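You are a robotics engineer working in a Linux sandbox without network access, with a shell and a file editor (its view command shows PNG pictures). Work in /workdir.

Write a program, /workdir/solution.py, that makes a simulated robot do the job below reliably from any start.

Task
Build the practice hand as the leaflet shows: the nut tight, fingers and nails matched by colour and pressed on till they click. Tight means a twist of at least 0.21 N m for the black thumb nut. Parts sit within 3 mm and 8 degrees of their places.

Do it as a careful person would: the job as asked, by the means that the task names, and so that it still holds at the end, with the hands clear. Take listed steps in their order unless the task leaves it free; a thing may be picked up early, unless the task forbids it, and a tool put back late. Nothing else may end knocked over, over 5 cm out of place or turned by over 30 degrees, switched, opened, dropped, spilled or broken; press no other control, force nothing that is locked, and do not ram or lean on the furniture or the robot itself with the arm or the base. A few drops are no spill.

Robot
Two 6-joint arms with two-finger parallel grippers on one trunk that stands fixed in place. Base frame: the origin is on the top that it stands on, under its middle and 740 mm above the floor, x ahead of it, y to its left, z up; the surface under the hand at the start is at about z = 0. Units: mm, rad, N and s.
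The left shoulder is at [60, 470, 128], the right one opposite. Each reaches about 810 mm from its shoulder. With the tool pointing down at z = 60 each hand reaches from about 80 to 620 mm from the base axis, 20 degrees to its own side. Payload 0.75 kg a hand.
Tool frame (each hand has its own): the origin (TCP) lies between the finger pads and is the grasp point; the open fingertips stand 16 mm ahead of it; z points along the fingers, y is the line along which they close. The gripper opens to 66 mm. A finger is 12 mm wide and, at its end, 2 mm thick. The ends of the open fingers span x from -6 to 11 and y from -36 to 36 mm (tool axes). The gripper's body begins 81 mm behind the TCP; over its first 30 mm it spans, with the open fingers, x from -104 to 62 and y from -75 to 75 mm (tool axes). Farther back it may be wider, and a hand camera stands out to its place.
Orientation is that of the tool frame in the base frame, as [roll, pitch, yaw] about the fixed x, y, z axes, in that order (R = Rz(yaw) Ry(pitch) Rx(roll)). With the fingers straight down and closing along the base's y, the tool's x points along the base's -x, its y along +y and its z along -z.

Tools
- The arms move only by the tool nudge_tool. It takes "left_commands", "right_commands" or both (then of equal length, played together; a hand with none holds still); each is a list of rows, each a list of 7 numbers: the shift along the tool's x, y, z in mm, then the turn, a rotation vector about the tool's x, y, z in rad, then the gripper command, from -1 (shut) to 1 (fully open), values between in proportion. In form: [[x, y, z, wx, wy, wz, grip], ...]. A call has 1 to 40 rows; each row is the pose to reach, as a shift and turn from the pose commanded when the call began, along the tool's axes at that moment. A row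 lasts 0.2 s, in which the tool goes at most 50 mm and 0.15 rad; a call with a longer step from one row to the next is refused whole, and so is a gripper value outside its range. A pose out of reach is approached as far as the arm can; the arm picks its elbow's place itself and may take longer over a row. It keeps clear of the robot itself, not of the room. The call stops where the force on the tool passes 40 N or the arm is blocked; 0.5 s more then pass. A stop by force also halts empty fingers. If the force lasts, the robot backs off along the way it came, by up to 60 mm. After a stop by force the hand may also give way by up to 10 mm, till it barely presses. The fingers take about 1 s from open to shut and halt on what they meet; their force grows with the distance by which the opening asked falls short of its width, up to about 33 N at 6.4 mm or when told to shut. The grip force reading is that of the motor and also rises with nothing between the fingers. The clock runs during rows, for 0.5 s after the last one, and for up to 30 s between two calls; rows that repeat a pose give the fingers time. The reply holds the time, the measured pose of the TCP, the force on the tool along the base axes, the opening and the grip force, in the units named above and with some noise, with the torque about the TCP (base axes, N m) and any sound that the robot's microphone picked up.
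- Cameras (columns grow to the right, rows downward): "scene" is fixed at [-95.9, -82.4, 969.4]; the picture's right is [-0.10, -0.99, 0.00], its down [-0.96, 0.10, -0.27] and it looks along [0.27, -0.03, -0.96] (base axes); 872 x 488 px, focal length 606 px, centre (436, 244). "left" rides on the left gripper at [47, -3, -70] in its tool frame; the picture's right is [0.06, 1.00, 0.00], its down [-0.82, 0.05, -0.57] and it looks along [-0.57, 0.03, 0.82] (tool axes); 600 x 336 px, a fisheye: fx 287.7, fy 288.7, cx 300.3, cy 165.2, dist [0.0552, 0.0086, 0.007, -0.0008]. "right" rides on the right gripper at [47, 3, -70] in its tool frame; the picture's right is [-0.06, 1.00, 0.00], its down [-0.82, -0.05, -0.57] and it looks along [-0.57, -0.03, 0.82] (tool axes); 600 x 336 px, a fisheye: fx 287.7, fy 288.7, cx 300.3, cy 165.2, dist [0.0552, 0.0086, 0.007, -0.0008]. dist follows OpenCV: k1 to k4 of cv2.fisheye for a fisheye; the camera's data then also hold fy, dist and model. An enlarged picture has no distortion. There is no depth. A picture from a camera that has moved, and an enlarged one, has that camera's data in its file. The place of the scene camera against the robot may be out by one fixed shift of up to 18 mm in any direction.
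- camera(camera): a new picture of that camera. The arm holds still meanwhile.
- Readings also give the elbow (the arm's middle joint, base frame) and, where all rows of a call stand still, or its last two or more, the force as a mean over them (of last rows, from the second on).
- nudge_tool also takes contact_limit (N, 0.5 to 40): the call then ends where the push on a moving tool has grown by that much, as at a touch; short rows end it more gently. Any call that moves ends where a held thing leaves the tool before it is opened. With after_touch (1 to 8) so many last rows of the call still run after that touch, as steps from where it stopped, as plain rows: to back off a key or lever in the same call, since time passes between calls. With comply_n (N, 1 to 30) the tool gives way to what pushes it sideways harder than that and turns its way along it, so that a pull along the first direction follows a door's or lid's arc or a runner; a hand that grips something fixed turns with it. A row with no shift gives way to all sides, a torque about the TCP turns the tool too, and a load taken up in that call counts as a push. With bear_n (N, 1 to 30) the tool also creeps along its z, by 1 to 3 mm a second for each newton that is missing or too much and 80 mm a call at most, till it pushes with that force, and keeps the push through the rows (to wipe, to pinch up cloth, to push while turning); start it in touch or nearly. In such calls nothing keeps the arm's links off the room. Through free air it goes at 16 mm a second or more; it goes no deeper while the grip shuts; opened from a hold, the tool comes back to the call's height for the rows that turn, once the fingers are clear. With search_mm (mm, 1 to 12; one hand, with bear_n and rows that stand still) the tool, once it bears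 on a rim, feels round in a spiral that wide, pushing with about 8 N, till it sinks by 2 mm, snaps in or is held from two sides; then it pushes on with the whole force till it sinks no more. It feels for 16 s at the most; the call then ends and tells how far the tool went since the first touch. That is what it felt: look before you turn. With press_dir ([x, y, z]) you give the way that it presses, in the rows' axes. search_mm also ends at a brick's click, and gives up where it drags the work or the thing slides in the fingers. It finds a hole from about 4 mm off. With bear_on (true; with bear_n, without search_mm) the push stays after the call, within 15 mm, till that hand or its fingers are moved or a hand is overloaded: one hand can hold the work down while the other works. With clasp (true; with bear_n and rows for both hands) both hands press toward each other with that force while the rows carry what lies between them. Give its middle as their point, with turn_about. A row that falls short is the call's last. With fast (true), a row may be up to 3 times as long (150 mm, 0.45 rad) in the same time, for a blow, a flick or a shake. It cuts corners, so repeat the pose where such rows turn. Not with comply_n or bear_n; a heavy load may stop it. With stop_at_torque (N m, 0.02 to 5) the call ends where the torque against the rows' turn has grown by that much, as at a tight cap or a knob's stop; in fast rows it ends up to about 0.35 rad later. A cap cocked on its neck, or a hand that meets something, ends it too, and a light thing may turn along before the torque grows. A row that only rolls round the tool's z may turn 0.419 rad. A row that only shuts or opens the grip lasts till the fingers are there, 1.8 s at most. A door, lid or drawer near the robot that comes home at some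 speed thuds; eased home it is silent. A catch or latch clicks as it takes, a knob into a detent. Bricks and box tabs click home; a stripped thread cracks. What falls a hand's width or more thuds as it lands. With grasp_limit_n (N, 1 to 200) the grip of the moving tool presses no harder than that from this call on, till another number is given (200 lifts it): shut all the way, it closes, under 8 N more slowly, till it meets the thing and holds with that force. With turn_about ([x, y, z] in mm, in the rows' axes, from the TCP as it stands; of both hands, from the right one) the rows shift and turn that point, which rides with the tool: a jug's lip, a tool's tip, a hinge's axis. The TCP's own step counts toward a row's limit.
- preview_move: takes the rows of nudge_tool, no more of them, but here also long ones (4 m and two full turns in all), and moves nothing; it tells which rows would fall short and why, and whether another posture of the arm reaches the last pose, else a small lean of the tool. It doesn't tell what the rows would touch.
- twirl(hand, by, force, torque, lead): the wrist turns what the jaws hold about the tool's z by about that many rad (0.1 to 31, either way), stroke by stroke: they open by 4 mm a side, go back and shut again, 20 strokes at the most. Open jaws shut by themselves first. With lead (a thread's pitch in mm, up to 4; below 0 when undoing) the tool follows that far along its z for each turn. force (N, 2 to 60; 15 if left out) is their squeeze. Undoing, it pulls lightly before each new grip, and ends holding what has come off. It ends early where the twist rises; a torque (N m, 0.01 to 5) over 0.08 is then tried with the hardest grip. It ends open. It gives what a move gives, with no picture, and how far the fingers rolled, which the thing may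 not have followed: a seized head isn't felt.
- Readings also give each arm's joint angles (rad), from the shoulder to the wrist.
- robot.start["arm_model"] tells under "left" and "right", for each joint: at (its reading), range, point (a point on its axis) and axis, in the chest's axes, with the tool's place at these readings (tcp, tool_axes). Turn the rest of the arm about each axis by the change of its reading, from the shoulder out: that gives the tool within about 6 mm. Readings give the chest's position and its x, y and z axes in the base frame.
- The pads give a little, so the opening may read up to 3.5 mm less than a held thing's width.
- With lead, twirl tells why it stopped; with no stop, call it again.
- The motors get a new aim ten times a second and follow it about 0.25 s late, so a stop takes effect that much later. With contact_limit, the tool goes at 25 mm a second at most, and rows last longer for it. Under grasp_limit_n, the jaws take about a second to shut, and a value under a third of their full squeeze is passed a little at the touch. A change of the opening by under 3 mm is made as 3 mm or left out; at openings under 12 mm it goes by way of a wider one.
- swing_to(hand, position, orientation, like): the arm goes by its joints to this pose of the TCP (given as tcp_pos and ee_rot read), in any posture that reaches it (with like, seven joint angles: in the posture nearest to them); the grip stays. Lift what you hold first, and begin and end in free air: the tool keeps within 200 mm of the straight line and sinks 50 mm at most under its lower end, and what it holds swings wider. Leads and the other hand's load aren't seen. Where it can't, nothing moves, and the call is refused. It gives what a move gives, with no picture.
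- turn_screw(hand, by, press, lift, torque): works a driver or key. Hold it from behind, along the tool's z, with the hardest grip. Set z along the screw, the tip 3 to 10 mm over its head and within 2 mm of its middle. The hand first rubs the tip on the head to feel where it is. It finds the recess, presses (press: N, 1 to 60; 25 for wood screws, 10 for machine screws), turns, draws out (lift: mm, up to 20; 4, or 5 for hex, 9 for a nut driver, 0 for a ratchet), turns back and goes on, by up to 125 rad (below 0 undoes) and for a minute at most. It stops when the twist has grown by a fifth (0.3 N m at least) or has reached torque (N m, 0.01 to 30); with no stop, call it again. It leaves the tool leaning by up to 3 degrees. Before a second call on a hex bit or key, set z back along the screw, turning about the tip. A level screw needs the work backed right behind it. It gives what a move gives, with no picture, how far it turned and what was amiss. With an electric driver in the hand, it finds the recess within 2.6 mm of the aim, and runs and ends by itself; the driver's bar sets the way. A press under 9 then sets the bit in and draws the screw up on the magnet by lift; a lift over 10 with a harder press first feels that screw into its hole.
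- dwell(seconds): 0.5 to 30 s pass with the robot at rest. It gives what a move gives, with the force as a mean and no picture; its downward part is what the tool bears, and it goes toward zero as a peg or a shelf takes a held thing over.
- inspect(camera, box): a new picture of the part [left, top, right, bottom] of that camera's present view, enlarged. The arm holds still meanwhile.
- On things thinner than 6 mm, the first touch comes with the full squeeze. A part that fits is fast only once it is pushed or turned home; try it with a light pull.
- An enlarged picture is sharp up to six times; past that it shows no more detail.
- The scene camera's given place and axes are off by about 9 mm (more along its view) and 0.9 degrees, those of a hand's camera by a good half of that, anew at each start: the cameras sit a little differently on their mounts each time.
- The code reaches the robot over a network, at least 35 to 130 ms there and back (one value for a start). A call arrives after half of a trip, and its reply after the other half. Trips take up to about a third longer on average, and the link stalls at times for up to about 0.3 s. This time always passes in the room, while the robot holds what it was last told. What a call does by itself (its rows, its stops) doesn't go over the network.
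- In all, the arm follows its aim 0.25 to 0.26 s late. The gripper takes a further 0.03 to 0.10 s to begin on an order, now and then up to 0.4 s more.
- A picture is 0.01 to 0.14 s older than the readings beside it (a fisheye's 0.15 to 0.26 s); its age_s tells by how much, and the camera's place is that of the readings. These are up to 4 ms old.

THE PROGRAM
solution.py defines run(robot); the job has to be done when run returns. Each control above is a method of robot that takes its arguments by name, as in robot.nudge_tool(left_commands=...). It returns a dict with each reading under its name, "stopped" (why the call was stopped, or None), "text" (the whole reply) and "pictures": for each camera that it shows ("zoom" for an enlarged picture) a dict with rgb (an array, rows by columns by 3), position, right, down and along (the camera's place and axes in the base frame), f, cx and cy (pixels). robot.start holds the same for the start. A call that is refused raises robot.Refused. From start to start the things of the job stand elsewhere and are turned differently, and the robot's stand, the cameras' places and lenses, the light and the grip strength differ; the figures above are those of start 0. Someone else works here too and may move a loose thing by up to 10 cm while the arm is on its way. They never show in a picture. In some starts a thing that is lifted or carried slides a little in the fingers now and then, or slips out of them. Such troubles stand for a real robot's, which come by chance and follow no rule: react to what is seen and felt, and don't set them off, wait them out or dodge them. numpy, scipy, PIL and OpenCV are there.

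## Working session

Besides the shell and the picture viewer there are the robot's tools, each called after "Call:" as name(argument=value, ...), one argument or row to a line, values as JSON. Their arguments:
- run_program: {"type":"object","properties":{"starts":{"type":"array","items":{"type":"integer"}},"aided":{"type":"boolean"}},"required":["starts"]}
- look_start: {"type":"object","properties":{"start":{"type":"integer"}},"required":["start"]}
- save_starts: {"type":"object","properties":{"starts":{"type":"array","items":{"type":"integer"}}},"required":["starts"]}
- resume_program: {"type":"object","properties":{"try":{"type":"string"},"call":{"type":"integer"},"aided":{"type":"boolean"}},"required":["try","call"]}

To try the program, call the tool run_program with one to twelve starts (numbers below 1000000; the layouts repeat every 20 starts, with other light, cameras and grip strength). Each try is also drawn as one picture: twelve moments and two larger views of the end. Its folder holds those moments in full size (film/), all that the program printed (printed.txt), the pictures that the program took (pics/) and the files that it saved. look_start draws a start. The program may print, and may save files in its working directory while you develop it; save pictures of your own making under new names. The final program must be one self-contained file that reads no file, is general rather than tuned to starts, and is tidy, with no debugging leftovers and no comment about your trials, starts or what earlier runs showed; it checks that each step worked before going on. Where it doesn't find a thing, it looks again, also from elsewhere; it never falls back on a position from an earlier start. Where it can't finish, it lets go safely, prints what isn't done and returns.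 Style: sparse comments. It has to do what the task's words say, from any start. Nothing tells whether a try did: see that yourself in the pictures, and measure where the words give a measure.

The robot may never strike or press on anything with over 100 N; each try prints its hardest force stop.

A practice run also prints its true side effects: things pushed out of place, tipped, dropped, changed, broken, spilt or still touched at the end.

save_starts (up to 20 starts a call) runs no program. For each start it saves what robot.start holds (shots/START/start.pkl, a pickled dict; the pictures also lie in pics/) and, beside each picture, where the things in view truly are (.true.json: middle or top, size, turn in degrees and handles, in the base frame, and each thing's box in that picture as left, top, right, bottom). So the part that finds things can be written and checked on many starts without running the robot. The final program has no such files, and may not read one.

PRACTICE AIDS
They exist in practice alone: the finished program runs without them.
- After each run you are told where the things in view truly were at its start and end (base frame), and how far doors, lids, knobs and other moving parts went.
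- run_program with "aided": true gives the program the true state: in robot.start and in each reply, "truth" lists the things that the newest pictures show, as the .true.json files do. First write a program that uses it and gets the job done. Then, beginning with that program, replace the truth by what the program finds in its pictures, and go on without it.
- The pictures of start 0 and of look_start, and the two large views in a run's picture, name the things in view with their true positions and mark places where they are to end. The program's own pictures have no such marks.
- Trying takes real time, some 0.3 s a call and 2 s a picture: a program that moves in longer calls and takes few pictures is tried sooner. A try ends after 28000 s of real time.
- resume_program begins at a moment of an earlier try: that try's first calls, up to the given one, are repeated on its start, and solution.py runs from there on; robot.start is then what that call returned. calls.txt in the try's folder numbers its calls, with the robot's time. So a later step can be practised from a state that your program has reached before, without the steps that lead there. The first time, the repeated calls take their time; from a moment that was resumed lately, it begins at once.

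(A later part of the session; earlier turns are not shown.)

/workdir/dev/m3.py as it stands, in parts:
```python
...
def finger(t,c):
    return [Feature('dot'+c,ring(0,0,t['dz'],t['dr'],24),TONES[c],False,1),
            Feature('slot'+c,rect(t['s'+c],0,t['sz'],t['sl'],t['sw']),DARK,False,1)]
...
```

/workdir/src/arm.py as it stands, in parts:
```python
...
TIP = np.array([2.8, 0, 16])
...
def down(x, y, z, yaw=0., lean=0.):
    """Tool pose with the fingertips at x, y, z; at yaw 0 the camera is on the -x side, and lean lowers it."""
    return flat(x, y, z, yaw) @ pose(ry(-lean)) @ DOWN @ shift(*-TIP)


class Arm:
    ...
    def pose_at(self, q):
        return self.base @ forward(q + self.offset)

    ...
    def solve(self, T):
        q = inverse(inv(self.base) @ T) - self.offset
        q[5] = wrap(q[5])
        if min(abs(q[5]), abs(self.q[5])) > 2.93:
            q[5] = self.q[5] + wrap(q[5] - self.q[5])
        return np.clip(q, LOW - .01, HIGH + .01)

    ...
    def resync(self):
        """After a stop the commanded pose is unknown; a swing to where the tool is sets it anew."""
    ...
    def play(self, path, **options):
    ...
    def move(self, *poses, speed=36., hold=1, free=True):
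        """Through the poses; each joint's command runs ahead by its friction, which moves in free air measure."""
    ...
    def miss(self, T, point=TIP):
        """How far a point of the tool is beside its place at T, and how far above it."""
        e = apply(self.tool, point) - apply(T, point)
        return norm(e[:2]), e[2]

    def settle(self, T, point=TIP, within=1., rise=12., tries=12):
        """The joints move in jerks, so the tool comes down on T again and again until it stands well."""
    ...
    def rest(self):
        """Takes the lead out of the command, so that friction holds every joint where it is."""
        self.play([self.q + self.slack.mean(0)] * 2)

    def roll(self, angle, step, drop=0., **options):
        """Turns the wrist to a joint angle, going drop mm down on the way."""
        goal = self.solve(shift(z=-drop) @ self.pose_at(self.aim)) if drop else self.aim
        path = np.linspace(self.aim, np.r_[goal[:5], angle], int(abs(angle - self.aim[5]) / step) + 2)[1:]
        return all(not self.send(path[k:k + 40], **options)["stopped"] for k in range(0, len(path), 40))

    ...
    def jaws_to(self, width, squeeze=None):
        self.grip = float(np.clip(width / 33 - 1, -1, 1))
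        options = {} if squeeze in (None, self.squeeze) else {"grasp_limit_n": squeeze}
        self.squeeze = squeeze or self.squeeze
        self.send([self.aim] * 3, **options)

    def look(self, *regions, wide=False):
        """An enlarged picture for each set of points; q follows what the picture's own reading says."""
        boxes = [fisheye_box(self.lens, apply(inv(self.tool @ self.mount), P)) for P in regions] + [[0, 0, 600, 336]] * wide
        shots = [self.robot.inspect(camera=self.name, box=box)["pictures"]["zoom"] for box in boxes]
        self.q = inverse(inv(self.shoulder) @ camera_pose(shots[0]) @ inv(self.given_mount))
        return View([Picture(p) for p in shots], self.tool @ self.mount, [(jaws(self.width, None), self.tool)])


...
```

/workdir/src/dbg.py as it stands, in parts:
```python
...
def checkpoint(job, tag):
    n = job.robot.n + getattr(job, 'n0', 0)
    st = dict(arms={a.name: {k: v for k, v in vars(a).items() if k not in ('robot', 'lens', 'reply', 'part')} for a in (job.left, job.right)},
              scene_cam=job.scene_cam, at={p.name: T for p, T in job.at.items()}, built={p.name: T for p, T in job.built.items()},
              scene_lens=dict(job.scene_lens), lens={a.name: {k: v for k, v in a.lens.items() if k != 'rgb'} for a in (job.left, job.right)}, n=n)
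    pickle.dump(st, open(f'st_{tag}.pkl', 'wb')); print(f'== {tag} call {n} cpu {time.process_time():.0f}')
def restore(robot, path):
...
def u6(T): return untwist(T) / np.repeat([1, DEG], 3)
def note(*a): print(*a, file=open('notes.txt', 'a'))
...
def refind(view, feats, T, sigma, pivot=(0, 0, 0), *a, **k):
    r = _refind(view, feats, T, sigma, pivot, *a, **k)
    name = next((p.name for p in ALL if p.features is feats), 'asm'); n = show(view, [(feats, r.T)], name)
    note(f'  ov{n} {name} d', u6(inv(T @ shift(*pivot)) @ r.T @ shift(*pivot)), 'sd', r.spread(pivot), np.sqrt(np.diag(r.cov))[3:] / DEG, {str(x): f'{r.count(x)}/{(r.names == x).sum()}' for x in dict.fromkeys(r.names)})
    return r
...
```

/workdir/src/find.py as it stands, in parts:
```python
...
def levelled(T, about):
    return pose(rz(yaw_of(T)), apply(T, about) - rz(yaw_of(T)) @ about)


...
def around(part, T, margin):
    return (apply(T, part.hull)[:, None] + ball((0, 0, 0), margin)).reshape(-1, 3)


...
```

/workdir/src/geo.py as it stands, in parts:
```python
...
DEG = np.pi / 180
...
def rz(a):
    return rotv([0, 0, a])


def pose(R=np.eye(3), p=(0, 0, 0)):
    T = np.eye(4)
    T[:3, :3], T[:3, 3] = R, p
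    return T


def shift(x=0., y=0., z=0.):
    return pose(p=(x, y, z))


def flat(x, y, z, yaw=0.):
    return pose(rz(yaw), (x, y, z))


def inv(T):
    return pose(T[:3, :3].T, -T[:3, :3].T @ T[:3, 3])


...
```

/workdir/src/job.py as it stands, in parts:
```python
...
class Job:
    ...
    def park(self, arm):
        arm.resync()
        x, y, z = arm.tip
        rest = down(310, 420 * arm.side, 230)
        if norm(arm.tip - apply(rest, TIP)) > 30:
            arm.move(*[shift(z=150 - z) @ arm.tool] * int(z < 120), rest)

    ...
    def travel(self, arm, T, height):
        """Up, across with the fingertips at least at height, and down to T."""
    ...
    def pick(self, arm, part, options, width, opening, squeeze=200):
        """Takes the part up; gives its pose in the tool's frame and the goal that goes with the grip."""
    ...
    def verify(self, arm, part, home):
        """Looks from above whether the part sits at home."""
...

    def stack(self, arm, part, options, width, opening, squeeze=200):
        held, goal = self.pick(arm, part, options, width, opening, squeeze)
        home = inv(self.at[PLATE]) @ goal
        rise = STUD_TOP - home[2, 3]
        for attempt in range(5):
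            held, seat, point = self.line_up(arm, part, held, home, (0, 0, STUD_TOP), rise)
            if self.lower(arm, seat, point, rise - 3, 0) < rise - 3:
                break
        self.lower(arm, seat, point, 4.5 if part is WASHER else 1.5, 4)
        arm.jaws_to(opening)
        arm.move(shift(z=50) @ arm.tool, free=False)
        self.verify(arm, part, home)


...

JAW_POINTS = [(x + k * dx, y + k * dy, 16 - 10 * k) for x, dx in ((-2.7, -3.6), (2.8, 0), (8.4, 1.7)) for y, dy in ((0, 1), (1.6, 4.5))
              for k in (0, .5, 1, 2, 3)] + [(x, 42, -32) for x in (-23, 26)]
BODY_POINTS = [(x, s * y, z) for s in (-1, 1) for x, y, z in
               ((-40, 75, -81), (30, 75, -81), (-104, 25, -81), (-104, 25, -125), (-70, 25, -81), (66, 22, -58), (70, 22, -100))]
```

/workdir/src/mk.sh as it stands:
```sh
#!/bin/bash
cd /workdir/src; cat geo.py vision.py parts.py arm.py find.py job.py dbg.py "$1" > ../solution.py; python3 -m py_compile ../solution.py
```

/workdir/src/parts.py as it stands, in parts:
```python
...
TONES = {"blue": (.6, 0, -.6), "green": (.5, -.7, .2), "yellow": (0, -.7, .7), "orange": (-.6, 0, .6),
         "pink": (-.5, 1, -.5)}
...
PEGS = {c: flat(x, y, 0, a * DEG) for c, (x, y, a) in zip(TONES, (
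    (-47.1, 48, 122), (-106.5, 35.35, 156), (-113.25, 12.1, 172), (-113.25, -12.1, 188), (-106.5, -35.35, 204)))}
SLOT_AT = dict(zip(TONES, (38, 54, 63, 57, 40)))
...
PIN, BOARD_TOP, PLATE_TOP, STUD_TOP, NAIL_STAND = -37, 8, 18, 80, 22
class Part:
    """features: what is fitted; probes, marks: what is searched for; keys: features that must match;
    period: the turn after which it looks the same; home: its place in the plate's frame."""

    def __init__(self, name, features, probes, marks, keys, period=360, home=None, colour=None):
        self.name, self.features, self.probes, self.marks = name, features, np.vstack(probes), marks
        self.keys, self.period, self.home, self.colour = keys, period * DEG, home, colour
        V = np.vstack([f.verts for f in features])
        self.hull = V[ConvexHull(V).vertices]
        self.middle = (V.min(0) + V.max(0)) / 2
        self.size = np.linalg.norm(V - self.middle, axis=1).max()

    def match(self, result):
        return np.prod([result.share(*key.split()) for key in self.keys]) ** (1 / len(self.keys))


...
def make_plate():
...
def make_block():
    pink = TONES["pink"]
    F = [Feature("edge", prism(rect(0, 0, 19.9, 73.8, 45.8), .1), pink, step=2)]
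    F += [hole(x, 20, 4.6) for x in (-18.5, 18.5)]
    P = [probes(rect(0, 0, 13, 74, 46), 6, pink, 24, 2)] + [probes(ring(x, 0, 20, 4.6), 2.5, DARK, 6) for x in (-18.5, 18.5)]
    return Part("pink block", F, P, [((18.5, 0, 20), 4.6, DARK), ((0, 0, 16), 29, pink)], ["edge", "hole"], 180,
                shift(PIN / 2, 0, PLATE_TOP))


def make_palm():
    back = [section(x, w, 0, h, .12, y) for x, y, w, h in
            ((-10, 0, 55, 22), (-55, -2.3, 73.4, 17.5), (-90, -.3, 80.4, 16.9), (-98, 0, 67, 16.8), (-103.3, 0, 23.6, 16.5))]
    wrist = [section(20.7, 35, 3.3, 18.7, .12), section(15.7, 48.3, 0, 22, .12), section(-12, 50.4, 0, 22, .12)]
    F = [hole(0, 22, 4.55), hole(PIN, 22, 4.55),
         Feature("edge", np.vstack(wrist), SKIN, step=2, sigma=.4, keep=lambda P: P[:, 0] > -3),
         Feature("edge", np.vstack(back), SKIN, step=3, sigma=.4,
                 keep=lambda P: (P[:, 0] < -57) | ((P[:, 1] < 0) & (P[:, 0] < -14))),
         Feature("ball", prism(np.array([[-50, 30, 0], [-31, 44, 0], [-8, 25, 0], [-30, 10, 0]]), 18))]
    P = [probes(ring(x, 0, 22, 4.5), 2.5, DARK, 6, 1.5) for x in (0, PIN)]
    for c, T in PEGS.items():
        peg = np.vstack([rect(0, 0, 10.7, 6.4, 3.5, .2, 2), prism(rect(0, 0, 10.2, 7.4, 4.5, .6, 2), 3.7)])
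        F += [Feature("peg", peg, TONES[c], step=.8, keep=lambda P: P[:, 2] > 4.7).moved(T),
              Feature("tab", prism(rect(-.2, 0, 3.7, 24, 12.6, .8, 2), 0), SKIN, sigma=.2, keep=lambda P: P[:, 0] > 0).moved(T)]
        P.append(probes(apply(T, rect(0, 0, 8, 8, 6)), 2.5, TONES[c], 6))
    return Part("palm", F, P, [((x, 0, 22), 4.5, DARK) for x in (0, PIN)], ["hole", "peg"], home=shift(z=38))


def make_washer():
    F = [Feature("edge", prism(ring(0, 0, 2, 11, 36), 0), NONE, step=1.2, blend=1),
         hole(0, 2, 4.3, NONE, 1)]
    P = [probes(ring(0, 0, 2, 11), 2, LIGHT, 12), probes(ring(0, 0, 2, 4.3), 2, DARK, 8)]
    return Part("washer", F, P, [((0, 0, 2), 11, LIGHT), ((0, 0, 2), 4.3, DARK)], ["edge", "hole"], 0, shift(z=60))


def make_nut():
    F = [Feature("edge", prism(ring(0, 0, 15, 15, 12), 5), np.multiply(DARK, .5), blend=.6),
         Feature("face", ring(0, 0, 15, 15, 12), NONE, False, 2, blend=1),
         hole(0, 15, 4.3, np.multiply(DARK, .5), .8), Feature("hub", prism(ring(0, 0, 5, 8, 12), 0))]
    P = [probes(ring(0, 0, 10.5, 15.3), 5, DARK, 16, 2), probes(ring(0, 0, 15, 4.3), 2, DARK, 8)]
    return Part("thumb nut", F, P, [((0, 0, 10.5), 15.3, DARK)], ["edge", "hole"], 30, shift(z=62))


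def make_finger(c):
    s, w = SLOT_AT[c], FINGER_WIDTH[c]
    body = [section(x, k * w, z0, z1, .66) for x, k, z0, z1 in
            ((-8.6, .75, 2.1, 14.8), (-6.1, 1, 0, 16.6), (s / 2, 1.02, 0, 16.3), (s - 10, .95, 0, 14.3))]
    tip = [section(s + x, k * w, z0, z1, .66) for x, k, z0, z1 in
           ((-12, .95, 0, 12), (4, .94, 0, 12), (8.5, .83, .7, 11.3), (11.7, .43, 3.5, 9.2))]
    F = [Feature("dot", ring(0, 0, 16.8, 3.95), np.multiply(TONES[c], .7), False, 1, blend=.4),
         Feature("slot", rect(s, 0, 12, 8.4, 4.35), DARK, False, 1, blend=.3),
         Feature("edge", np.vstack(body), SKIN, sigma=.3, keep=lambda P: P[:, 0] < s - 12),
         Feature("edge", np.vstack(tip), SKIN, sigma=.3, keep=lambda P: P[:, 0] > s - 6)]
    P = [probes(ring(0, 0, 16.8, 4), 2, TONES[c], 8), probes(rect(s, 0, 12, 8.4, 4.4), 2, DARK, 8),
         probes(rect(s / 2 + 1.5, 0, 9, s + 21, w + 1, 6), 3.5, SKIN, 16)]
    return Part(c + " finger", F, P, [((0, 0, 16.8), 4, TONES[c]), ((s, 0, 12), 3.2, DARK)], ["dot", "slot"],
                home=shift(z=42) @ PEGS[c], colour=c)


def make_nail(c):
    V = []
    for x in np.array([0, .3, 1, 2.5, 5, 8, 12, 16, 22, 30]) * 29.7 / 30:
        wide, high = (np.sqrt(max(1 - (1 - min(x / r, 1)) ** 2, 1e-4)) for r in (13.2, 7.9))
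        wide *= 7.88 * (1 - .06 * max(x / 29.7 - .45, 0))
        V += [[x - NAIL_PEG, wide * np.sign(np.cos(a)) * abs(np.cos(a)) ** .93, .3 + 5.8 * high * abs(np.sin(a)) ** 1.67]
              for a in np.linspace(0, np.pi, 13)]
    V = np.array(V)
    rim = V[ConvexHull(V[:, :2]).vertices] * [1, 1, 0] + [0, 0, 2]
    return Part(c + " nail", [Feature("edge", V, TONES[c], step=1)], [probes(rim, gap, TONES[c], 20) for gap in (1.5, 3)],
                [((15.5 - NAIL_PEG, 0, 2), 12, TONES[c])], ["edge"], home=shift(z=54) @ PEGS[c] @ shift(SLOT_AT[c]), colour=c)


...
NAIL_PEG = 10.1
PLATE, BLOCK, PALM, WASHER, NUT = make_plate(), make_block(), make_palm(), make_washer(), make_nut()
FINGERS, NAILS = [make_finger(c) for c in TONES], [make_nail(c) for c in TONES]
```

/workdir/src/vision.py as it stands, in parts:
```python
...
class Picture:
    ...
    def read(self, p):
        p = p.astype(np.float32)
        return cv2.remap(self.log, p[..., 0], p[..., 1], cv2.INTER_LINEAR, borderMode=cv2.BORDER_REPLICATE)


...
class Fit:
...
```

```bash
cd /workdir/src; python3 - <<'EOF'
s=open('parts.py').read()
s=s.replace('''    period: the turn after which it looks the same; home: its place in the plate's frame."""

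    def __init__(self, name, features, probes, marks, keys, period=360, home=None, colour=None):
        self.name, self.features, self.probes, self.marks = name, features, np.vstack(probes), marks
        self.keys, self.period, self.home, self.colour = keys, period * DEG, home, colour
''','''    period: the turn after which it looks the same; home: its place in its parent's frame."""

    def __init__(self, name, features, probes, marks, keys, period=360, parent=None, home=None, colour=None):
        self.name, self.features, self.probes, self.marks = name, features, np.vstack(probes), marks
        self.keys, self.period, self.parent, self.home, self.colour = keys, period * DEG, parent, home, colour
''')
s=s.replace('''180,
                shift(PIN / 2, 0, PLATE_TOP))''','''180,
                PLATE, shift(PIN / 2, 0, PLATE_TOP))''')
s=s.replace('''["hole", "peg"], home=shift(z=38))''','''["hole", "peg"], 360, PLATE, shift(z=38))''')
s=s.replace('''0, shift(z=60))''','''0, PLATE, shift(z=60))''').replace('''30, shift(z=62))''','''30, PLATE, shift(z=62))''')
s=s.replace('''home=shift(z=42) @ PEGS[c], colour=c)''','''360, PALM, shift(z=4) @ PEGS[c], c)''')
s=s.replace('''def make_nail(c):
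    V = []''','''def make_nail(finger):
    c, V = finger.colour, []''')
s=s.replace('''["edge"], home=shift(z=54) @ PEGS[c] @ shift(SLOT_AT[c]), colour=c)''','''["edge"], 360, finger, shift(SLOT_AT[c], 0, 12), c)''')
s=s.replace('''PLATE, BLOCK, PALM, WASHER, NUT = make_plate(), make_block(), make_palm(), make_washer(), make_nut()
FINGERS, NAILS = [make_finger(c) for c in TONES], [make_nail(c) for c in TONES]''','''PLATE = make_plate()
BLOCK, PALM, WASHER, NUT = make_block(), make_palm(), make_washer(), make_nut()
FINGERS = [make_finger(c) for c in TONES]
NAILS = [make_nail(f) for f in FINGERS]''')
open('parts.py','w').write(s)

s=open('job.py').read()
s=s.replace('''    def stack(self, arm, part, options, width, opening, squeeze=200):
        held, goal = self.pick(arm, part, options, width, opening, squeeze)
        home = inv(self.at[PLATE]) @ goal
''','''    def screw_down(self, arm):
        """Runs the nut down its thread stroke by stroke, and tightens it."""
        for stroke in range(14):
            self.grip_nut(arm, 12)
            snug = not arm.roll(STROKE, .1, PITCH * (STROKE - arm.q[5]) / 2 / np.pi, stop_at_torque=.12)
            if snug:
                self.grip_nut(arm, 200)
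                if self.tighten(arm):
                    arm.jaws_to(42)
                    return

    def grip_nut(self, arm, squeeze):
        """Takes the nut across two flats with the wrist wound back."""
        arm.jaws_to(42, squeeze)
        arm.resync()
        arm.roll(-STROKE, .4)
        nut = self.at[PLATE] @ self.built[NUT]
        view = arm.look(around(NUT, nut, 5))
        nut = max((refind(view, NUT.features, nut @ flat(0, 0, 0, a * DEG), (1.5, 1.5, 1.5, .5, .5, 6), NUT.middle)
                   for a in (-10, 0, 10)), key=Fit.count).T
        self.built[NUT] = inv(self.at[PLATE]) @ nut
        turns = [arm.solve(levelled(nut, NUT.middle) @ down(-TIP[0], 0, 6.5, a * DEG)) for a in range(15, 360, 30)]
        T = arm.pose_at(min(turns, key=lambda q: abs(q[5] + STROKE - .17)))
        side, height = arm.miss(T)
        note('  nut', u6(self.built[NUT]), side, height)
        if side > .9 or abs(height) > 2:
            arm.settle(T, within=.6)
            arm.rest()
        else:
            arm.roll(arm.solve(T)[5], .1)
        arm.jaws_to(0)

    def tighten(self, arm):
        twists = [0.]
        while len(twists) < 26 and np.mean(twists[-2:]) < TIGHT:
            arm.play([arm.aim + [0, 0, 0, 0, 0, .025]] * 3)
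            twists.append(arm.torque[2])
        arm.roll(arm.q[5], .1)
        note('  twists', np.array(twists))
        return np.convolve(twists, [.5, .5]).max() > TIGHT - .07

    def stack(self, arm, part, options, width, opening, squeeze=200):
        held, goal = self.pick(arm, part, options, width, opening, squeeze)
        home = inv(self.at[PLATE]) @ goal
''')
s=s.replace('''JAW_POINTS =''','''STROKE, PITCH, THREAD, TIGHT = 2.9, 1.25, 7.5, .4
JAW_POINTS =''',1) if False else s.replace('''

JAW_POINTS =''','''

STROKE, PITCH, THREAD, TIGHT = 2.9, 1.25, 7.5, .4
JAW_POINTS =''',1)
open('job.py','w').write(s)
EOF
cat > t_nut.py <<'EOF'
def test(robot):
    job = restore(robot, '/workdir/runs/022_start9/st_washer.pkl')
    opts = [(flat(0,0,0,a*DEG) @ down(0,0,6,0,-25*DEG), job.at[PLATE] @ shift(z=THREAD) @ NUT.home @ flat(0,0,0,(b-a)*DEG), 0) for a in range(15,360,30) for b in (120, 150, 180)]
    job.stack(job.left, NUT, opts, 29, 44)
    checkpoint(job, 'nuton')
    job.park(job.left); arm = job.right
    arm.jaws_to(42)
    job.travel(arm, job.at[PLATE] @ NUT.home @ down(-TIP[0], 0, 35, 200*DEG), 120)
    job.screw_down(arm)
    arm.move(shift(z=50) @ arm.tool, free=False)
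    job.verify(arm, NUT, job.built[NUT]); print(u6(job.built[NUT]))
    checkpoint(job, 'nut')
EOF
./mk.sh t_nut.py
```

```text
(no output)
```

Call:
resume_program(
  try="022_start9",
  call=150,
)

```text
start 9: the program ran to its end; ended at 624 s after 145 calls; force stops 0; side effects: none; picture: runs/027_start9/film.png
truly, at the start (base frame, mm): black trainer plate middle [231.0, -41.0, 44.0], turned -90.0 degrees; pink wrist block middle [110.0, 251.0, 18.0], turned -155.0 degrees; practice palm middle [275.0, 179.0, 19.0], turned -90.0 degrees; wrist washer middle [233.0, 94.0, 17.0], turned -90.0 degrees; black thumb nut middle [163.0, 93.0, 16.0], turned -90.0 degrees; practice thumb middle [287.0, -198.0, 16.0], turned 58.0 degrees; index finger middle [131.0, -207.0, 16.0], turned 24.0 degrees; middle finger middle [340.0, -211.0, 16.0], turned 8.0 degrees; ring finger middle [183.0, -209.0, 16.0], turned -8.0 degrees; little finger middle [235.0, -200.0, 16.0], turned -24.0 degrees; blue false nail middle [185.0, -304.0, 22.0], turned 58.0 degrees; green false nail middle [339.0, -302.0, 22.0], turned 24.0 degrees; yellow false nail middle [235.0, -302.0, 22.0], turned 8.0 degrees; orange false nail middle [288.0, -301.0, 22.0], turned -8.0 degrees; pink false nail middle [133.0, -304.0, 22.0], turned -24.0 degrees; teal face towel middle [375.0, 419.0, 22.0], its own corners [[468.0, 492.0, 5.0], [379.0, 391.0, 3.0], [439.0, 387.0, 14.0], [277.0, 532.0, 3.0]], 24% lying open
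truly, at the end (base frame, mm): black trainer plate middle [234.0, -53.0, 44.0], turned -95.0 degrees; practice palm middle [268.0, -47.0, 49.0], turned -95.0 degrees; black thumb nut middle [318.0, -60.0, 69.0], turned 57.0 degrees; practice thumb middle [286.0, -199.0, 16.0], turned 58.0 degrees; index finger middle [131.0, -208.0, 16.0], turned 24.0 degrees; middle finger middle [339.0, -211.0, 16.0], turned 8.0 degrees; ring finger middle [182.0, -209.0, 16.0], turned -8.0 degrees; little finger middle [234.0, -200.0, 16.0], turned -24.0 degrees; blue false nail middle [184.0, -304.0, 22.0], turned 58.0 degrees; green false nail middle [338.0, -303.0, 22.0], turned 24.0 degrees; yellow false nail middle [235.0, -302.0, 22.0], turned 8.0 degrees; orange false nail middle [288.0, -302.0, 22.0], turned -8.0 degrees; pink false nail middle [132.0, -304.0, 22.0], turned -24.0 degrees; hand parts board middle [233.0, -42.0, 11.0], turned -90.0 degrees; leaflet middle [496.0, -76.0, 133.0], turned -91.0 degrees; teal face towel middle [375.0, 419.0, 22.0], its own corners [[468.0, 492.0, 5.0], [379.0, 391.0, 3.0], [439.0, 387.0, 14.0], [277.0, 532.0, 3.0]], 24% lying open
== nuton call 189 cpu 6
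STOP 119 nudge_tool stopped in row 13 (right hand): the torque grew by the amount asked; the commanded pose is now the measured on
[ -4.35 -11.9   60.32  -1.27  -1.92 125.85]
== nut call 295 cpu 10
```

```bash
cd /workdir/runs/027_start9; grep -v "^  ov.*asm" notes.txt | cut -c1-200 | tail -62; python3 - <<'EOF'
import pickle,numpy as np
L=pickle.load(open('log.pkl','rb'))
for i,(n,k,r) in enumerate(L):
    if i>112 and n!='inspect': print(i,n,len(k.get('right_commands',[])),r['right_tcp_pos'],r['right_force'],r['right_torque'],r['right_width'],r['right_joint angles'][-1])
EOF
```

```text
  ov1 search thumb nut (array([160.55, 104.74,  16.96]), np.float64(0.8), np.float64(17.8), np.float64(0.76))
  ov2 thumb nut d [-0.83 -0.96  1.05  0.01 -0.04 -0.42] sd [0.05 0.06 0.2 ] [0.4  0.4  0.63] {'edge': '45/62', 'face': '34/46', 'hole': '1/26'}
  ov3 search thumb nut (array([159.32, 103.84,  17.59]), np.float64(31.0), np.float64(0.1), np.float64(0.79))
  ov4 thumb nut d [-0.48  0.73 -2.03  0.02  0.01  0.13] sd [0.06 0.05 0.18] [0.39 0.39 0.53] {'edge': '40/62', 'face': '37/46', 'hole': '26/26'}
  settle True 2 [ 0.67 -0.05] [-0.18 -0.03  0.05] slack [[-4, -31, -15, -3, -2, -7], [3, -3, 1, 4, 8, 1]]
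gripped thumb nut 27.7 33.3 [ 0.27  0.85  0.31 -0.24 -0.06  0.03]
  ov5 thumb nut d [ 0.96 -0.8   1.42  0.64 -0.55  0.27] sd [0.18 0.18 0.23] [1.35 1.31 0.63] {'edge': '37/42', 'face': '32/32', 'hole': '26/26'}
  ov6 thumb nut d [-0.24  0.01 -0.06 -0.    0.48  5.62] sd [0.18 0.18 0.23] [1.15 1.09 0.58] {'edge': '41/41', 'face': '31/31', 'hole': '25/26'}
  settle True 2 [ 1.   -0.68] [ 0.13 -0.04  0.21] slack [[-2, -35, -14, -3, -2, -2], [4, -8, 1, 4, 8, 4]]
  ov8 thumb nut d [-0.05 -0.02 -0.05 -0.05  0.19  0.5 ] sd [0.18 0.18 0.23] [1.13 1.09 0.58] {'edge': '41/41', 'face': '31/31', 'hole': '25/26'}
  settle True 3 [0.45 0.44] [ 0.02 -0.13 -0.14] slack [[-3, -34, -16, -2, -1, -4], [4, -8, -2, 6, 9, 3]]
   lower [-0.39  0.22 14.44] [ 2.3 -5.1  4.9] 0
   lower [ 0.05 -0.88  6.83] [ 1.7  -3.22  5.75] 0
   lower [ 0.05 -0.88  6.83] [ 1.7  -3.22  5.75] 0
   lower [ 0.11 -0.49 -0.7 ] [ 0.8  -2.22  7.66] 0
  ov11 thumb nut d [-0.01  0.05  0.69 -0.15 -0.27 -0.05] sd [0.14 0.14 0.22] [1.23 1.24 0.48] {'edge': '62/62', 'face': '46/46', 'hole': '26/26'}
  ov12 thumb nut d [-0.43  0.44 -0.31 -0.11  0.29 12.  ] sd [0.09 0.06 0.16] [0.3  0.33 0.54] {'edge': '57/75', 'face': '46/46', 'hole': '26/26'}
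  ov13 thumb nut d [-0.35  0.51 -0.3  -0.08  0.3   2.09] sd [0.09 0.06 0.16] [0.3  0.33 0.54] {'edge': '57/75', 'face': '46/46', 'hole': '26/26'}
  ov14 thumb nut d [-0.25  0.56 -0.3  -0.06  0.31 -7.8 ] sd [0.09 0.06 0.16] [0.3  0.33 0.54] {'edge': '56/75', 'face': '46/46', 'hole': '26/26'}
  nut [   0.48   -0.42   69.88    0.      0.34 -163.05] 5.490097864243575 16.39366042946402
  settle True 5 [ 0.53 -2.33] [-0.18  0.13 -0.04] slack [[-1, -30, -11, -2, -6, -4], [4, -11, 3, 3, 3, 3]]
  ov15 thumb nut d [ 0.38  0.79 -1.14 -0.07  0.1   2.39] sd [0.09 0.06 0.13] [0.26 0.29 0.56] {'edge': '57/75', 'face': '46/46', 'hole': '26/26'}
  ov16 thumb nut d [ 0.51  0.72 -1.13 -0.07  0.11 -7.51] sd [0.09 0.06 0.13] [0.26 0.29 0.56] {'edge': '56/75', 'face': '46/46', 'hole': '26/26'}
  ov17 thumb nut d [ 0.63  0.62 -1.13 -0.06  0.09 12.23] sd [0.11 0.03 0.13] [0.28 0.26 0.58] {'edge': '57/75', 'face': '46/46', 'hole': '26/26'}
  nut [   0.22   -1.24   68.74    0.12    0.47 -170.67] 1.3394508531603773 -3.542468157694188
  settle True 4 [ 0.33 -1.05] [0.21 0.13 0.17] slack [[-1, -30, -16, -1, 1, -5], [4, -12, -4, 4, 8, 2]]
  ov18 thumb nut d [-1.14  2.26 -0.82 -0.19  0.13  8.14] sd [0.09 0.07 0.14] [0.26 0.29 0.57] {'edge': '55/75', 'face': '46/46', 'hole': '25/26'}
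  ov19 thumb nut d [-0.73  2.42 -0.81 -0.18  0.15 -1.74] sd [0.09 0.07 0.14] [0.26 0.29 0.57] {'edge': '55/75', 'face': '46/46', 'hole': '25/26'}
  ov20 thumb nut d [ -0.3    2.51  -0.81  -0.18   0.17 -11.62] sd [0.09 0.07 0.14] [0.26 0.29 0.57] {'edge': '55/75', 'face': '46/46', 'hole': '25/26'}
  nut [   1.34   -3.48   67.91    0.31    0.77 -172.53] 3.892367388863396 -1.1570657934812516
  settle True 1 [0.11 0.32] [-0.17  0.03 -0.02] slack [[-1, -31, -14, 0, -2, -5], [4, -13, -2, 5, 7, 1]]
  ov21 thumb nut d [ 0.2   0.83 -0.92  0.13 -0.04  3.11] sd [0.08 0.07 0.13] [0.27 0.29 0.57] {'edge': '60/75', 'face': '46/46', 'hole': '25/26'}
  ov22 thumb nut d [ 0.34  0.78 -0.92  0.13 -0.04 -6.77] sd [0.08 0.07 0.13] [0.27 0.29 0.57] {'edge': '59/75', 'face': '46/46', 'hole': '25/26'}
  ov23 thumb nut d [ 0.42  0.68 -0.82  0.14 -0.13 12.7 ] sd [0.1  0.04 0.14] [0.29 0.27 0.61] {'edge': '57/75', 'face': '45/46', 'hole': '26/26'}
  nut [   1.1    -4.31   66.99    0.2     0.61 -179.42] 2.337613052771093 0.5341663320392769
  settle True 2 [ 0.32 -0.65] [0.08 0.12 0.  ] slack [[0, -33, -14, -2, -1, -4], [4, -15, -2, 4, 7, 3]]
  ov24 thumb nut d [-1.06  3.62 -1.28  0.05  0.05 -9.87] sd [0.06 0.1  0.15] [0.26 0.31 0.6 ] {'edge': '53/75', 'face': '42/46', 'hole': '25/26'}
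  ov25 thumb nut d [-0.4   3.76 -1.31  0.07 -0.01  9.86] sd [0.1  0.06 0.15] [0.27 0.3  0.61] {'edge': '53/75', 'face': '42/46', 'hole': '25/26'}
  ov26 thumb nut d [ 0.25  3.77 -1.3   0.07 -0.01  0.01] sd [0.1  0.06 0.15] [0.27 0.3  0.61] {'edge': '53/75', 'face': '42/46', 'hole': '25/26'}
  nut [  1.56  -8.06  65.68  -0.15  -0.5  160.71] 4.159034918784057 -0.08889002903291043
  settle True 4 [0.55 0.84] [ 0.29 -0.21  0.02] slack [[0, -29, -17, -2, 4, -3], [4, -6, -7, 3, 11, 5]]
  ov27 thumb nut d [-2.15  2.4  -1.1  -0.09  0.01 -5.71] sd [0.04 0.1  0.14] [0.27 0.3  0.58] {'edge': '56/75', 'face': '46/46', 'hole': '24/26'}
  ov28 thumb nut d [ -1.7    2.74  -1.1   -0.09   0.03 -15.6 ] sd [0.04 0.1  0.14] [0.27 0.31 0.58] {'edge': '56/75', 'face': '46/46', 'hole': '24/26'}
  ov29 thumb nut d [-1.2   2.99 -1.1  -0.09  0.04  4.21] sd [0.07 0.08 0.14] [0.28 0.3  0.57] {'edge': '57/75', 'face': '44/46', 'hole': '25/26'}
  nut [  2.26 -11.18  64.56  -0.12  -0.59 145.  ] 3.716320308101543 3.068937856166727
  settle True 4 [0.54 0.9 ] [-0.02 -0.09 -0.05] slack [[-2, -29, -13, -1, -2, -4], [3, -6, 0, 4, 7, 3]]
  ov30 thumb nut d [-1.78  1.85 -1.03  0.03 -0.02 -5.13] sd [0.03 0.11 0.14] [0.27 0.29 0.57] {'edge': '55/75', 'face': '46/46', 'hole': '26/26'}
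  ov31 thumb nut d [ -1.44   2.12  -1.02   0.02  -0.01 -15.02] sd [0.03 0.11 0.15] [0.27 0.29 0.57] {'edge': '55/75', 'face': '46/46', 'hole': '26/26'}
  ov32 thumb nut d [-1.04  2.35 -1.04  0.03 -0.05  4.75] sd [0.06 0.1  0.14] [0.26 0.3  0.56] {'edge': '55/75', 'face': '46/46', 'hole': '26/26'}
  nut [  2.22 -13.75  63.52   0.    -0.54 129.87] 3.7073709622996662 0.7072637915507727
  settle True 6 [ 0.64 -0.79] [ 0.   -0.14 -0.02] slack [[-3, -30, -15, 0, 0, -5], [3, -8, -3, 5, 9, 2]]
  ov33 thumb nut d [ 4.42  4.37 -1.02 -0.07  0.11  6.58] sd [0.07 0.23 0.33] [0.47 0.46 1.39] {'edge': '13/61', 'face': '4/35', 'hole': '8/26'}
  ov34 thumb nut d [ 2.15 -2.5  -2.29 -0.    0.07  8.63] sd [0.11 0.21 0.34] [0.48 0.47 1.53] {'edge': '9/66', 'face': '9/39', 'hole': '1/26'}
  ov35 thumb nut d [5.56 2.07 0.78 0.01 0.13 0.35] sd [0.14 0.28 0.43] [0.46 0.48 2.26] {'edge': '5/60', 'face': '6/35', 'hole': '10/26'}
  nut [ -3.76 -12.09  62.49  -0.14  -0.54 126.45] 10.155665198702478 0.6211292317340877
  settle True 1 [ 0.52 -2.16] [-0.19  0.2  -0.01] slack [[-2, -32, -15, 0, 0, -4], [3, -11, -3, 4, 9, 3]]
  twists [ 0.   -0.04  0.1   0.15  0.21  0.28  0.27  0.33  0.36  0.32  0.37  0.35  0.4   0.45]
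  ov37 thumb nut d [ 0.54  0.57 -2.17 -1.41  0.32 -0.59] sd [0.09 0.36 0.65] [1.11 1.11 1.55] {'edge': '5/64', 'face': '5/42', 'hole': '5/26'}
113 nudge_tool 10 [319.9, -60.1, 83.5] [1.1, 3.3, 4.2] [-0.3, 0.08, 0.01] 42.5 -2.536
114 nudge_tool 10 [317.9, -60.0, 82.3] [2.6, 5.2, 4.6] [-0.27, 0.24, -0.02] 42.5 -2.534
115 nudge_tool 10 [318.2, -60.2, 82.0] [2.0, 4.4, 4.2] [-0.22, 0.24, -0.01] 42.5 -2.532
116 nudge_tool 2 [317.7, -61.1, 81.9] [1.5, 2.0, -0.4] [-0.17, 0.13, 0.03] 42.5 -2.532
117 nudge_tool 3 [315.5, -58.3, 81.8] [0.9, 3.6, 0.2] [0.15, 0.07, 0.0] 27.7 -2.534
118 nudge_tool 40 [324.2, -63.8, 82.4] [3.3, -3.2, 0.0] [0.34, -0.11, 0.06] 27.4 1.412
119 nudge_tool 15 [320.4, -65.7, 81.8] [-2.3, -4.0, -0.3] [0.2, -0.26, -0.2] 27.4 2.592
120 nudge_tool 3 [320.4, -65.8, 82.0] [-4.3, -6.9, -0.9] [0.22, -0.21, -0.01] 42.5 2.583
121 swing_to 0 [320.1, -66.5, 82.3] [-5.0, -9.5, -4.1] [0.22, -0.25, 0.02] 42.5 2.583
122 nudge_tool 14 [320.0, -66.1, 82.7] [0.1, -1.7, 0.2] [-0.06, 0.13, -0.05] 42.5 -2.887
124 nudge_tool 10 [313.8, -59.8, 79.6] [3.1, 5.3, 3.4] [-0.26, 0.18, -0.04] 42.5 -2.991
125 nudge_tool 2 [313.4, -60.1, 79.5] [-0.6, -1.7, -0.7] [-0.09, -0.08, -0.01] 42.5 -2.991
126 nudge_tool 3 [319.2, -63.6, 79.6] [2.7, -3.1, 1.1] [-0.02, 0.04, -0.13] 27.4 -2.985
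127 nudge_tool 3 [319.2, -63.5, 79.6] [2.8, -4.5, -0.5] [0.21, 0.1, -0.04] 27.0 -2.967
128 nudge_tool 3 [319.1, -63.6, 79.6] [1.1, -6.6, -0.8] [0.3, -0.13, 0.1] 27.0 -2.946
129 nudge_tool 3 [318.9, -63.6, 79.6] [1.8, -7.4, 0.2] [0.35, -0.04, 0.15] 26.6 -2.93
130 nudge_tool 3 [318.8, -63.6, 79.7] [-2.3, -10.2, -1.5] [0.4, -0.1, 0.21] 26.6 -2.911
131 nudge_tool 3 [318.7, -63.6, 79.6] [4.1, 1.2, -0.9] [-0.3, 0.13, 0.28] 26.6 -2.889
132 nudge_tool 3 [318.7, -63.5, 79.6] [4.5, 2.5, 0.0] [-0.32, 0.1, 0.27] 26.6 -2.866
133 nudge_tool 3 [318.7, -63.5, 79.6] [5.1, 1.3, 0.9] [-0.33, 0.21, 0.33] 26.6 -2.84
134 nudge_tool 3 [318.7, -63.2, 79.6] [5.4, 0.6, 0.1] [-0.27, 0.12, 0.36] 26.6 -2.82
135 nudge_tool 3 [318.7, -63.2, 79.6] [4.6, 0.7, -0.1] [-0.28, 0.09, 0.32] 26.6 -2.794
136 nudge_tool 3 [318.6, -63.2, 79.7] [-1.8, -12.0, -1.1] [0.42, -0.04, 0.37] 26.6 -2.765
137 nudge_tool 3 [318.5, -63.1, 79.7] [5.6, 0.5, -0.5] [-0.25, 0.13, 0.35] 26.6 -2.749
138 nudge_tool 3 [318.5, -63.1, 79.6] [4.3, 0.8, -0.6] [-0.22, 0.12, 0.4] 26.6 -2.724
139 nudge_tool 3 [318.4, -63.0, 79.7] [-1.8, -11.4, -1.8] [0.45, -0.07, 0.45] 26.6 -2.693
140 nudge_tool 1 [318.4, -63.0, 79.7] [5.3, 2.0, -0.2] [-0.37, 0.11, 0.0] 26.6 -2.691
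141 nudge_tool 3 [318.3, -63.1, 79.8] [-3.0, -3.0, -1.4] [0.21, -0.25, 0.01] 41.8 -2.691
142 nudge_tool 4 [317.2, -62.4, 125.0] [1.0, 0.2, -6.3] [0.26, -0.21, 0.06] 41.8 -2.693
```

```bash
cd /workdir/src; python3 - <<'EOF'
s=open('job.py').read()
s=s.replace('''        nut = max((refind(view, NUT.features, nut @ flat(0, 0, 0, a * DEG), (1.5, 1.5, 1.5, .5, .5, 6), NUT.middle)
                   for a in (-10, 0, 10)), key=Fit.count).T
''','''        nut = refind(view, NUT.features, nut, (2, 2, 1.5, .5, .5, 12), NUT.middle).T
''')
s=s.replace('''levelled(nut, NUT.middle) @ down(-TIP[0], 0, 6.5, a * DEG))''','''levelled(nut, NUT.middle) @ spun(a) @ down(-TIP[0], 0, 6.5))''')
open('job.py','w').write(s)
s=open('geo.py').read()
s=s.replace('''def inv(T):''','''def spun(degrees):
    return pose(rz(degrees * DEG))


def inv(T):''')
open('geo.py','w').write(s)
EOF
cat > t_nut.py <<'EOF'
def test(robot):
    job = restore(robot, '/workdir/runs/027_start9/st_nuton.pkl')
    job.park(job.left); arm = job.right
    arm.jaws_to(42)
    job.travel(arm, job.at[PLATE] @ NUT.home @ down(0, 0, 35, 200*DEG), 120)
    job.screw_down(arm)
    arm.move(shift(z=50) @ arm.tool, free=False)
    job.verify(arm, NUT, job.built[NUT]); print(u6(job.built[NUT]))
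    job.verify(arm, PALM, job.built[PALM]); print(u6(job.built[PALM]))
    checkpoint(job, 'nut')
EOF
./mk.sh t_nut.py
```

```text
(no output)
```

Call:
resume_program(
  try="027_start9",
  call=189,
)

```text
start 9: the program ran to its end; ended at 796 s after 167 calls; force stops 0; side effects: none; picture: runs/028_start9/film.png
truly, at the start (base frame, mm): black trainer plate middle [231.0, -41.0, 44.0], turned -90.0 degrees; pink wrist block middle [110.0, 251.0, 18.0], turned -155.0 degrees; practice palm middle [275.0, 179.0, 19.0], turned -90.0 degrees; wrist washer middle [233.0, 94.0, 17.0], turned -90.0 degrees; black thumb nut middle [163.0, 93.0, 16.0], turned -90.0 degrees; practice thumb middle [287.0, -198.0, 16.0], turned 58.0 degrees; index finger middle [131.0, -207.0, 16.0], turned 24.0 degrees; middle finger middle [340.0, -211.0, 16.0], turned 8.0 degrees; ring finger middle [183.0, -209.0, 16.0], turned -8.0 degrees; little finger middle [235.0, -200.0, 16.0], turned -24.0 degrees; blue false nail middle [185.0, -304.0, 22.0], turned 58.0 degrees; green false nail middle [339.0, -302.0, 22.0], turned 24.0 degrees; yellow false nail middle [235.0, -302.0, 22.0], turned 8.0 degrees; orange false nail middle [288.0, -301.0, 22.0], turned -8.0 degrees; pink false nail middle [133.0, -304.0, 22.0], turned -24.0 degrees; teal face towel middle [375.0, 419.0, 22.0], its own corners [[468.0, 492.0, 5.0], [379.0, 391.0, 3.0], [439.0, 387.0, 14.0], [277.0, 532.0, 3.0]], 24% lying open
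truly, at the end (base frame, mm): black trainer plate middle [252.0, -28.0, 44.0], turned -81.0 degrees; practice palm middle [284.0, -15.0, 49.0], turned -81.0 degrees; wrist washer middle [336.0, -15.0, 61.0], turned -82.0 degrees; black thumb nut middle [336.0, -15.0, 69.0], turned 74.0 degrees; practice thumb middle [287.0, -198.0, 16.0], turned 58.0 degrees; index finger middle [131.0, -208.0, 16.0], turned 24.0 degrees; middle finger middle [339.0, -211.0, 16.0], turned 8.0 degrees; ring finger middle [182.0, -209.0, 16.0], turned -8.0 degrees; little finger middle [235.0, -200.0, 16.0], turned -24.0 degrees; blue false nail middle [185.0, -304.0, 22.0], turned 58.0 degrees; green false nail middle [339.0, -302.0, 22.0], turned 24.0 degrees; yellow false nail middle [235.0, -302.0, 22.0], turned 8.0 degrees; orange false nail middle [288.0, -302.0, 22.0], turned -8.0 degrees; pink false nail middle [133.0, -304.0, 22.0], turned -24.0 degrees; hand parts board middle [234.0, -41.0, 11.0], turned -90.0 degrees; leaflet middle [496.0, -76.0, 133.0], turned -91.0 degrees
STOP 66 nudge_tool stopped in row 16 (right hand): the torque grew by the amount asked; the commanded pose is now the measured on
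[  18.65  -17.68   72.93   -2.15   -0.42 -134.01]
[ 0.92 -3.02 37.74 -1.51 -0.66 -2.33]
== nut call 356 cpu 8
```

```bash
cd /workdir/runs/028_start9; grep -v "settle" notes.txt | cut -c1-220 | tail -32
```

```text
  nut [   0.8    -0.81   68.73    0.34    0.46 -150.49] 0.34323529705493433 0.11832459631770575
  ov3 thumb nut d [ 0.43  0.42 -1.06 -0.02  0.06 -1.59] sd [0.1  0.04 0.13] [0.28 0.27 0.57] {'edge': '61/75', 'face': '45/46', 'hole': '26/26'}
  nut [   0.64   -1.38   67.66    0.4     0.51 -152.08] 1.1407799366959317 -0.4163925550968486
  ov4 thumb nut d [  0.2    0.44  -0.92   0.05  -0.04 -18.01] sd [0.09 0.07 0.14] [0.27 0.29 0.6 ] {'edge': '56/75', 'face': '43/46', 'hole': '26/26'}
  nut [   0.67   -1.86   66.74    0.31    0.53 -170.09] 1.8771247275864233 -2.2267289477891836
  ov5 thumb nut d [ 0.2   0.25 -1.18  0.   -0.03 16.89] sd [0.1  0.04 0.13] [0.28 0.27 0.58] {'edge': '60/75', 'face': '46/46', 'hole': '25/26'}
  nut [   0.52   -2.14   65.56    0.31    0.44 -153.2 ] 0.3695145422307288 -0.46462599418893546
  ov6 thumb nut d [-0.55 -0.29 -1.11 -0.06  0.14 12.48] sd [0.11 0.03 0.15] [0.29 0.28 0.59] {'edge': '52/75', 'face': '45/46', 'hole': '24/26'}
  nut [   0.89   -1.61   64.45    0.5     0.5  -140.72] 1.2577115772296759 0.180102977605884
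  ov7 thumb nut d [ 0.73  0.35 -0.99  0.02 -0.08 19.24] sd [0.1  0.04 0.14] [0.3  0.27 0.6 ] {'edge': '56/75', 'face': '46/46', 'hole': '25/26'}
  nut [   0.55   -2.34   63.45    0.45    0.33 -121.48] 0.5066868253241832 2.1480759409824515
  ov8 thumb nut d [  1.07   0.38   5.06   0.55  -0.21 -11.4 ] sd [0.48 0.14 0.4 ] [0.41 0.49 1.17] {'edge': '14/75', 'face': '7/46', 'hole': '0/26'}
  nut [   0.34   -3.55   68.5     0.54   -0.35 -132.88] 4.760345166753811 -2.5807684156329316
  twists [ 0.    0.04  0.03  0.03  0.01  0.01  0.01  0.02  0.03  0.02 -0.02  0.05  0.1  -0.01  0.02  0.11  0.    0.01  0.03  0.01  0.04  0.01  0.03  0.    0.02  0.06]
  ov9 thumb nut d [ 0.1   4.04  0.29 -0.03 -0.01 -4.14] sd [0.86 0.22 1.38] [0.5  0.5  6.95] {'edge': '0/75', 'face': '1/46', 'hole': '3/26'}
  nut [   3.23   -6.37   68.82    0.53   -0.3  -137.03] 3.0521210430945755 1.0346990057339553
  ov10 thumb nut d [ 4.88  4.33  3.03  0.   -0.01 13.95] sd [0.75 0.18 0.7 ] [0.5  0.49 1.68] {'edge': '7/65', 'face': '6/38', 'hole': '0/26'}
  nut [   2.58  -12.86   71.86    0.46   -0.35 -123.08] 7.189310115375469 -2.465168972100983
  ov11 thumb nut d [-0.25  4.35  1.37  0.03 -0.13 -0.4 ] sd [0.49 0.17 0.56] [0.5  0.48 1.77] {'edge': '8/69', 'face': '6/43', 'hole': '0/26'}
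  nut [   6.35  -15.05   73.26    0.34   -0.46 -123.48] 5.0570755823360996 -0.7057310557763827
  ov12 thumb nut d [ 0.31  3.85 -1.35 -0.06  0.03  0.2 ] sd [0.57 0.25 0.55] [0.49 0.49 1.89] {'edge': '7/70', 'face': '8/44', 'hole': '0/26'}
  nut [   9.4   -17.43   71.94    0.34   -0.39 -123.28] 4.96617310553916 2.1619053437749614
  ov13 thumb nut d [ -0.83   3.     0.16  -0.06   0.05 -15.69] sd [0.41 0.11 0.39] [0.46 0.5  1.78] {'edge': '11/75', 'face': '6/46', 'hole': '0/26'}
  nut [  12.36  -18.37   72.12    0.43   -0.26 -138.97] 3.347923786115196 -0.00048807218372814987
  ov14 thumb nut d [-1.62  1.73  0.34  0.17 -0.09  2.91] sd [0.48 0.14 0.43] [0.4  0.48 1.11] {'edge': '14/75', 'face': '7/46', 'hole': '0/26'}
  nut [  14.72  -18.63   72.48    0.38   -0.51 -136.06] 2.319143287585557 -0.8133955610568364
  ov15 thumb nut d [-1.09  0.67  0.7  -0.05 -0.    1.04] sd [0.43 0.15 0.38] [0.45 0.48 1.34] {'edge': '14/75', 'face': '8/46', 'hole': '0/26'}
  nut [  15.96  -18.35   73.19    0.35   -0.46 -135.01] 2.29530253052888 -2.0416889356745003
  ov16 asm d [ 2.29 -0.76  2.12  0.2  -0.05 -0.94] sd [0.18 0.2  0.44] [0.28 0.15 0.12] {'edge': '9/319', 'post': '12/75', 'top': '5/33', 'stud': '4/31', 'pin': '0/25', 'hole': '0/68', 'peg': '5/95', 'tab': '3/97', 'face
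  ov17 thumb nut d [-2.61  1.53 -0.29 -0.78 -1.8   0.99] sd [0.43 0.55 1.45] [1.74 1.67 1.63] {'edge': '6/62', 'face': '5/36', 'hole': '0/26'}
  ov18 asm d [-0.85 -2.22 -1.23 -0.17  0.04  1.74] sd [0.15 0.15 0.52] [0.34 0.19 0.13] {'edge': '27/274', 'post': '6/66', 'top': '3/30', 'stud': '5/31', 'pin': '0/25', 'hole': '0/68', 'peg': '0/63', 'tab': '0/64', 'face
  ov19 palm d [ 0.6  -0.67 -1.68 -1.52 -0.65 -1.67] sd [0.93 0.7  1.64] [1.71 1.8  1.02] {'hole': '0/28', 'edge': '1/77', 'peg': '0/97', 'tab': '1/98'}
```

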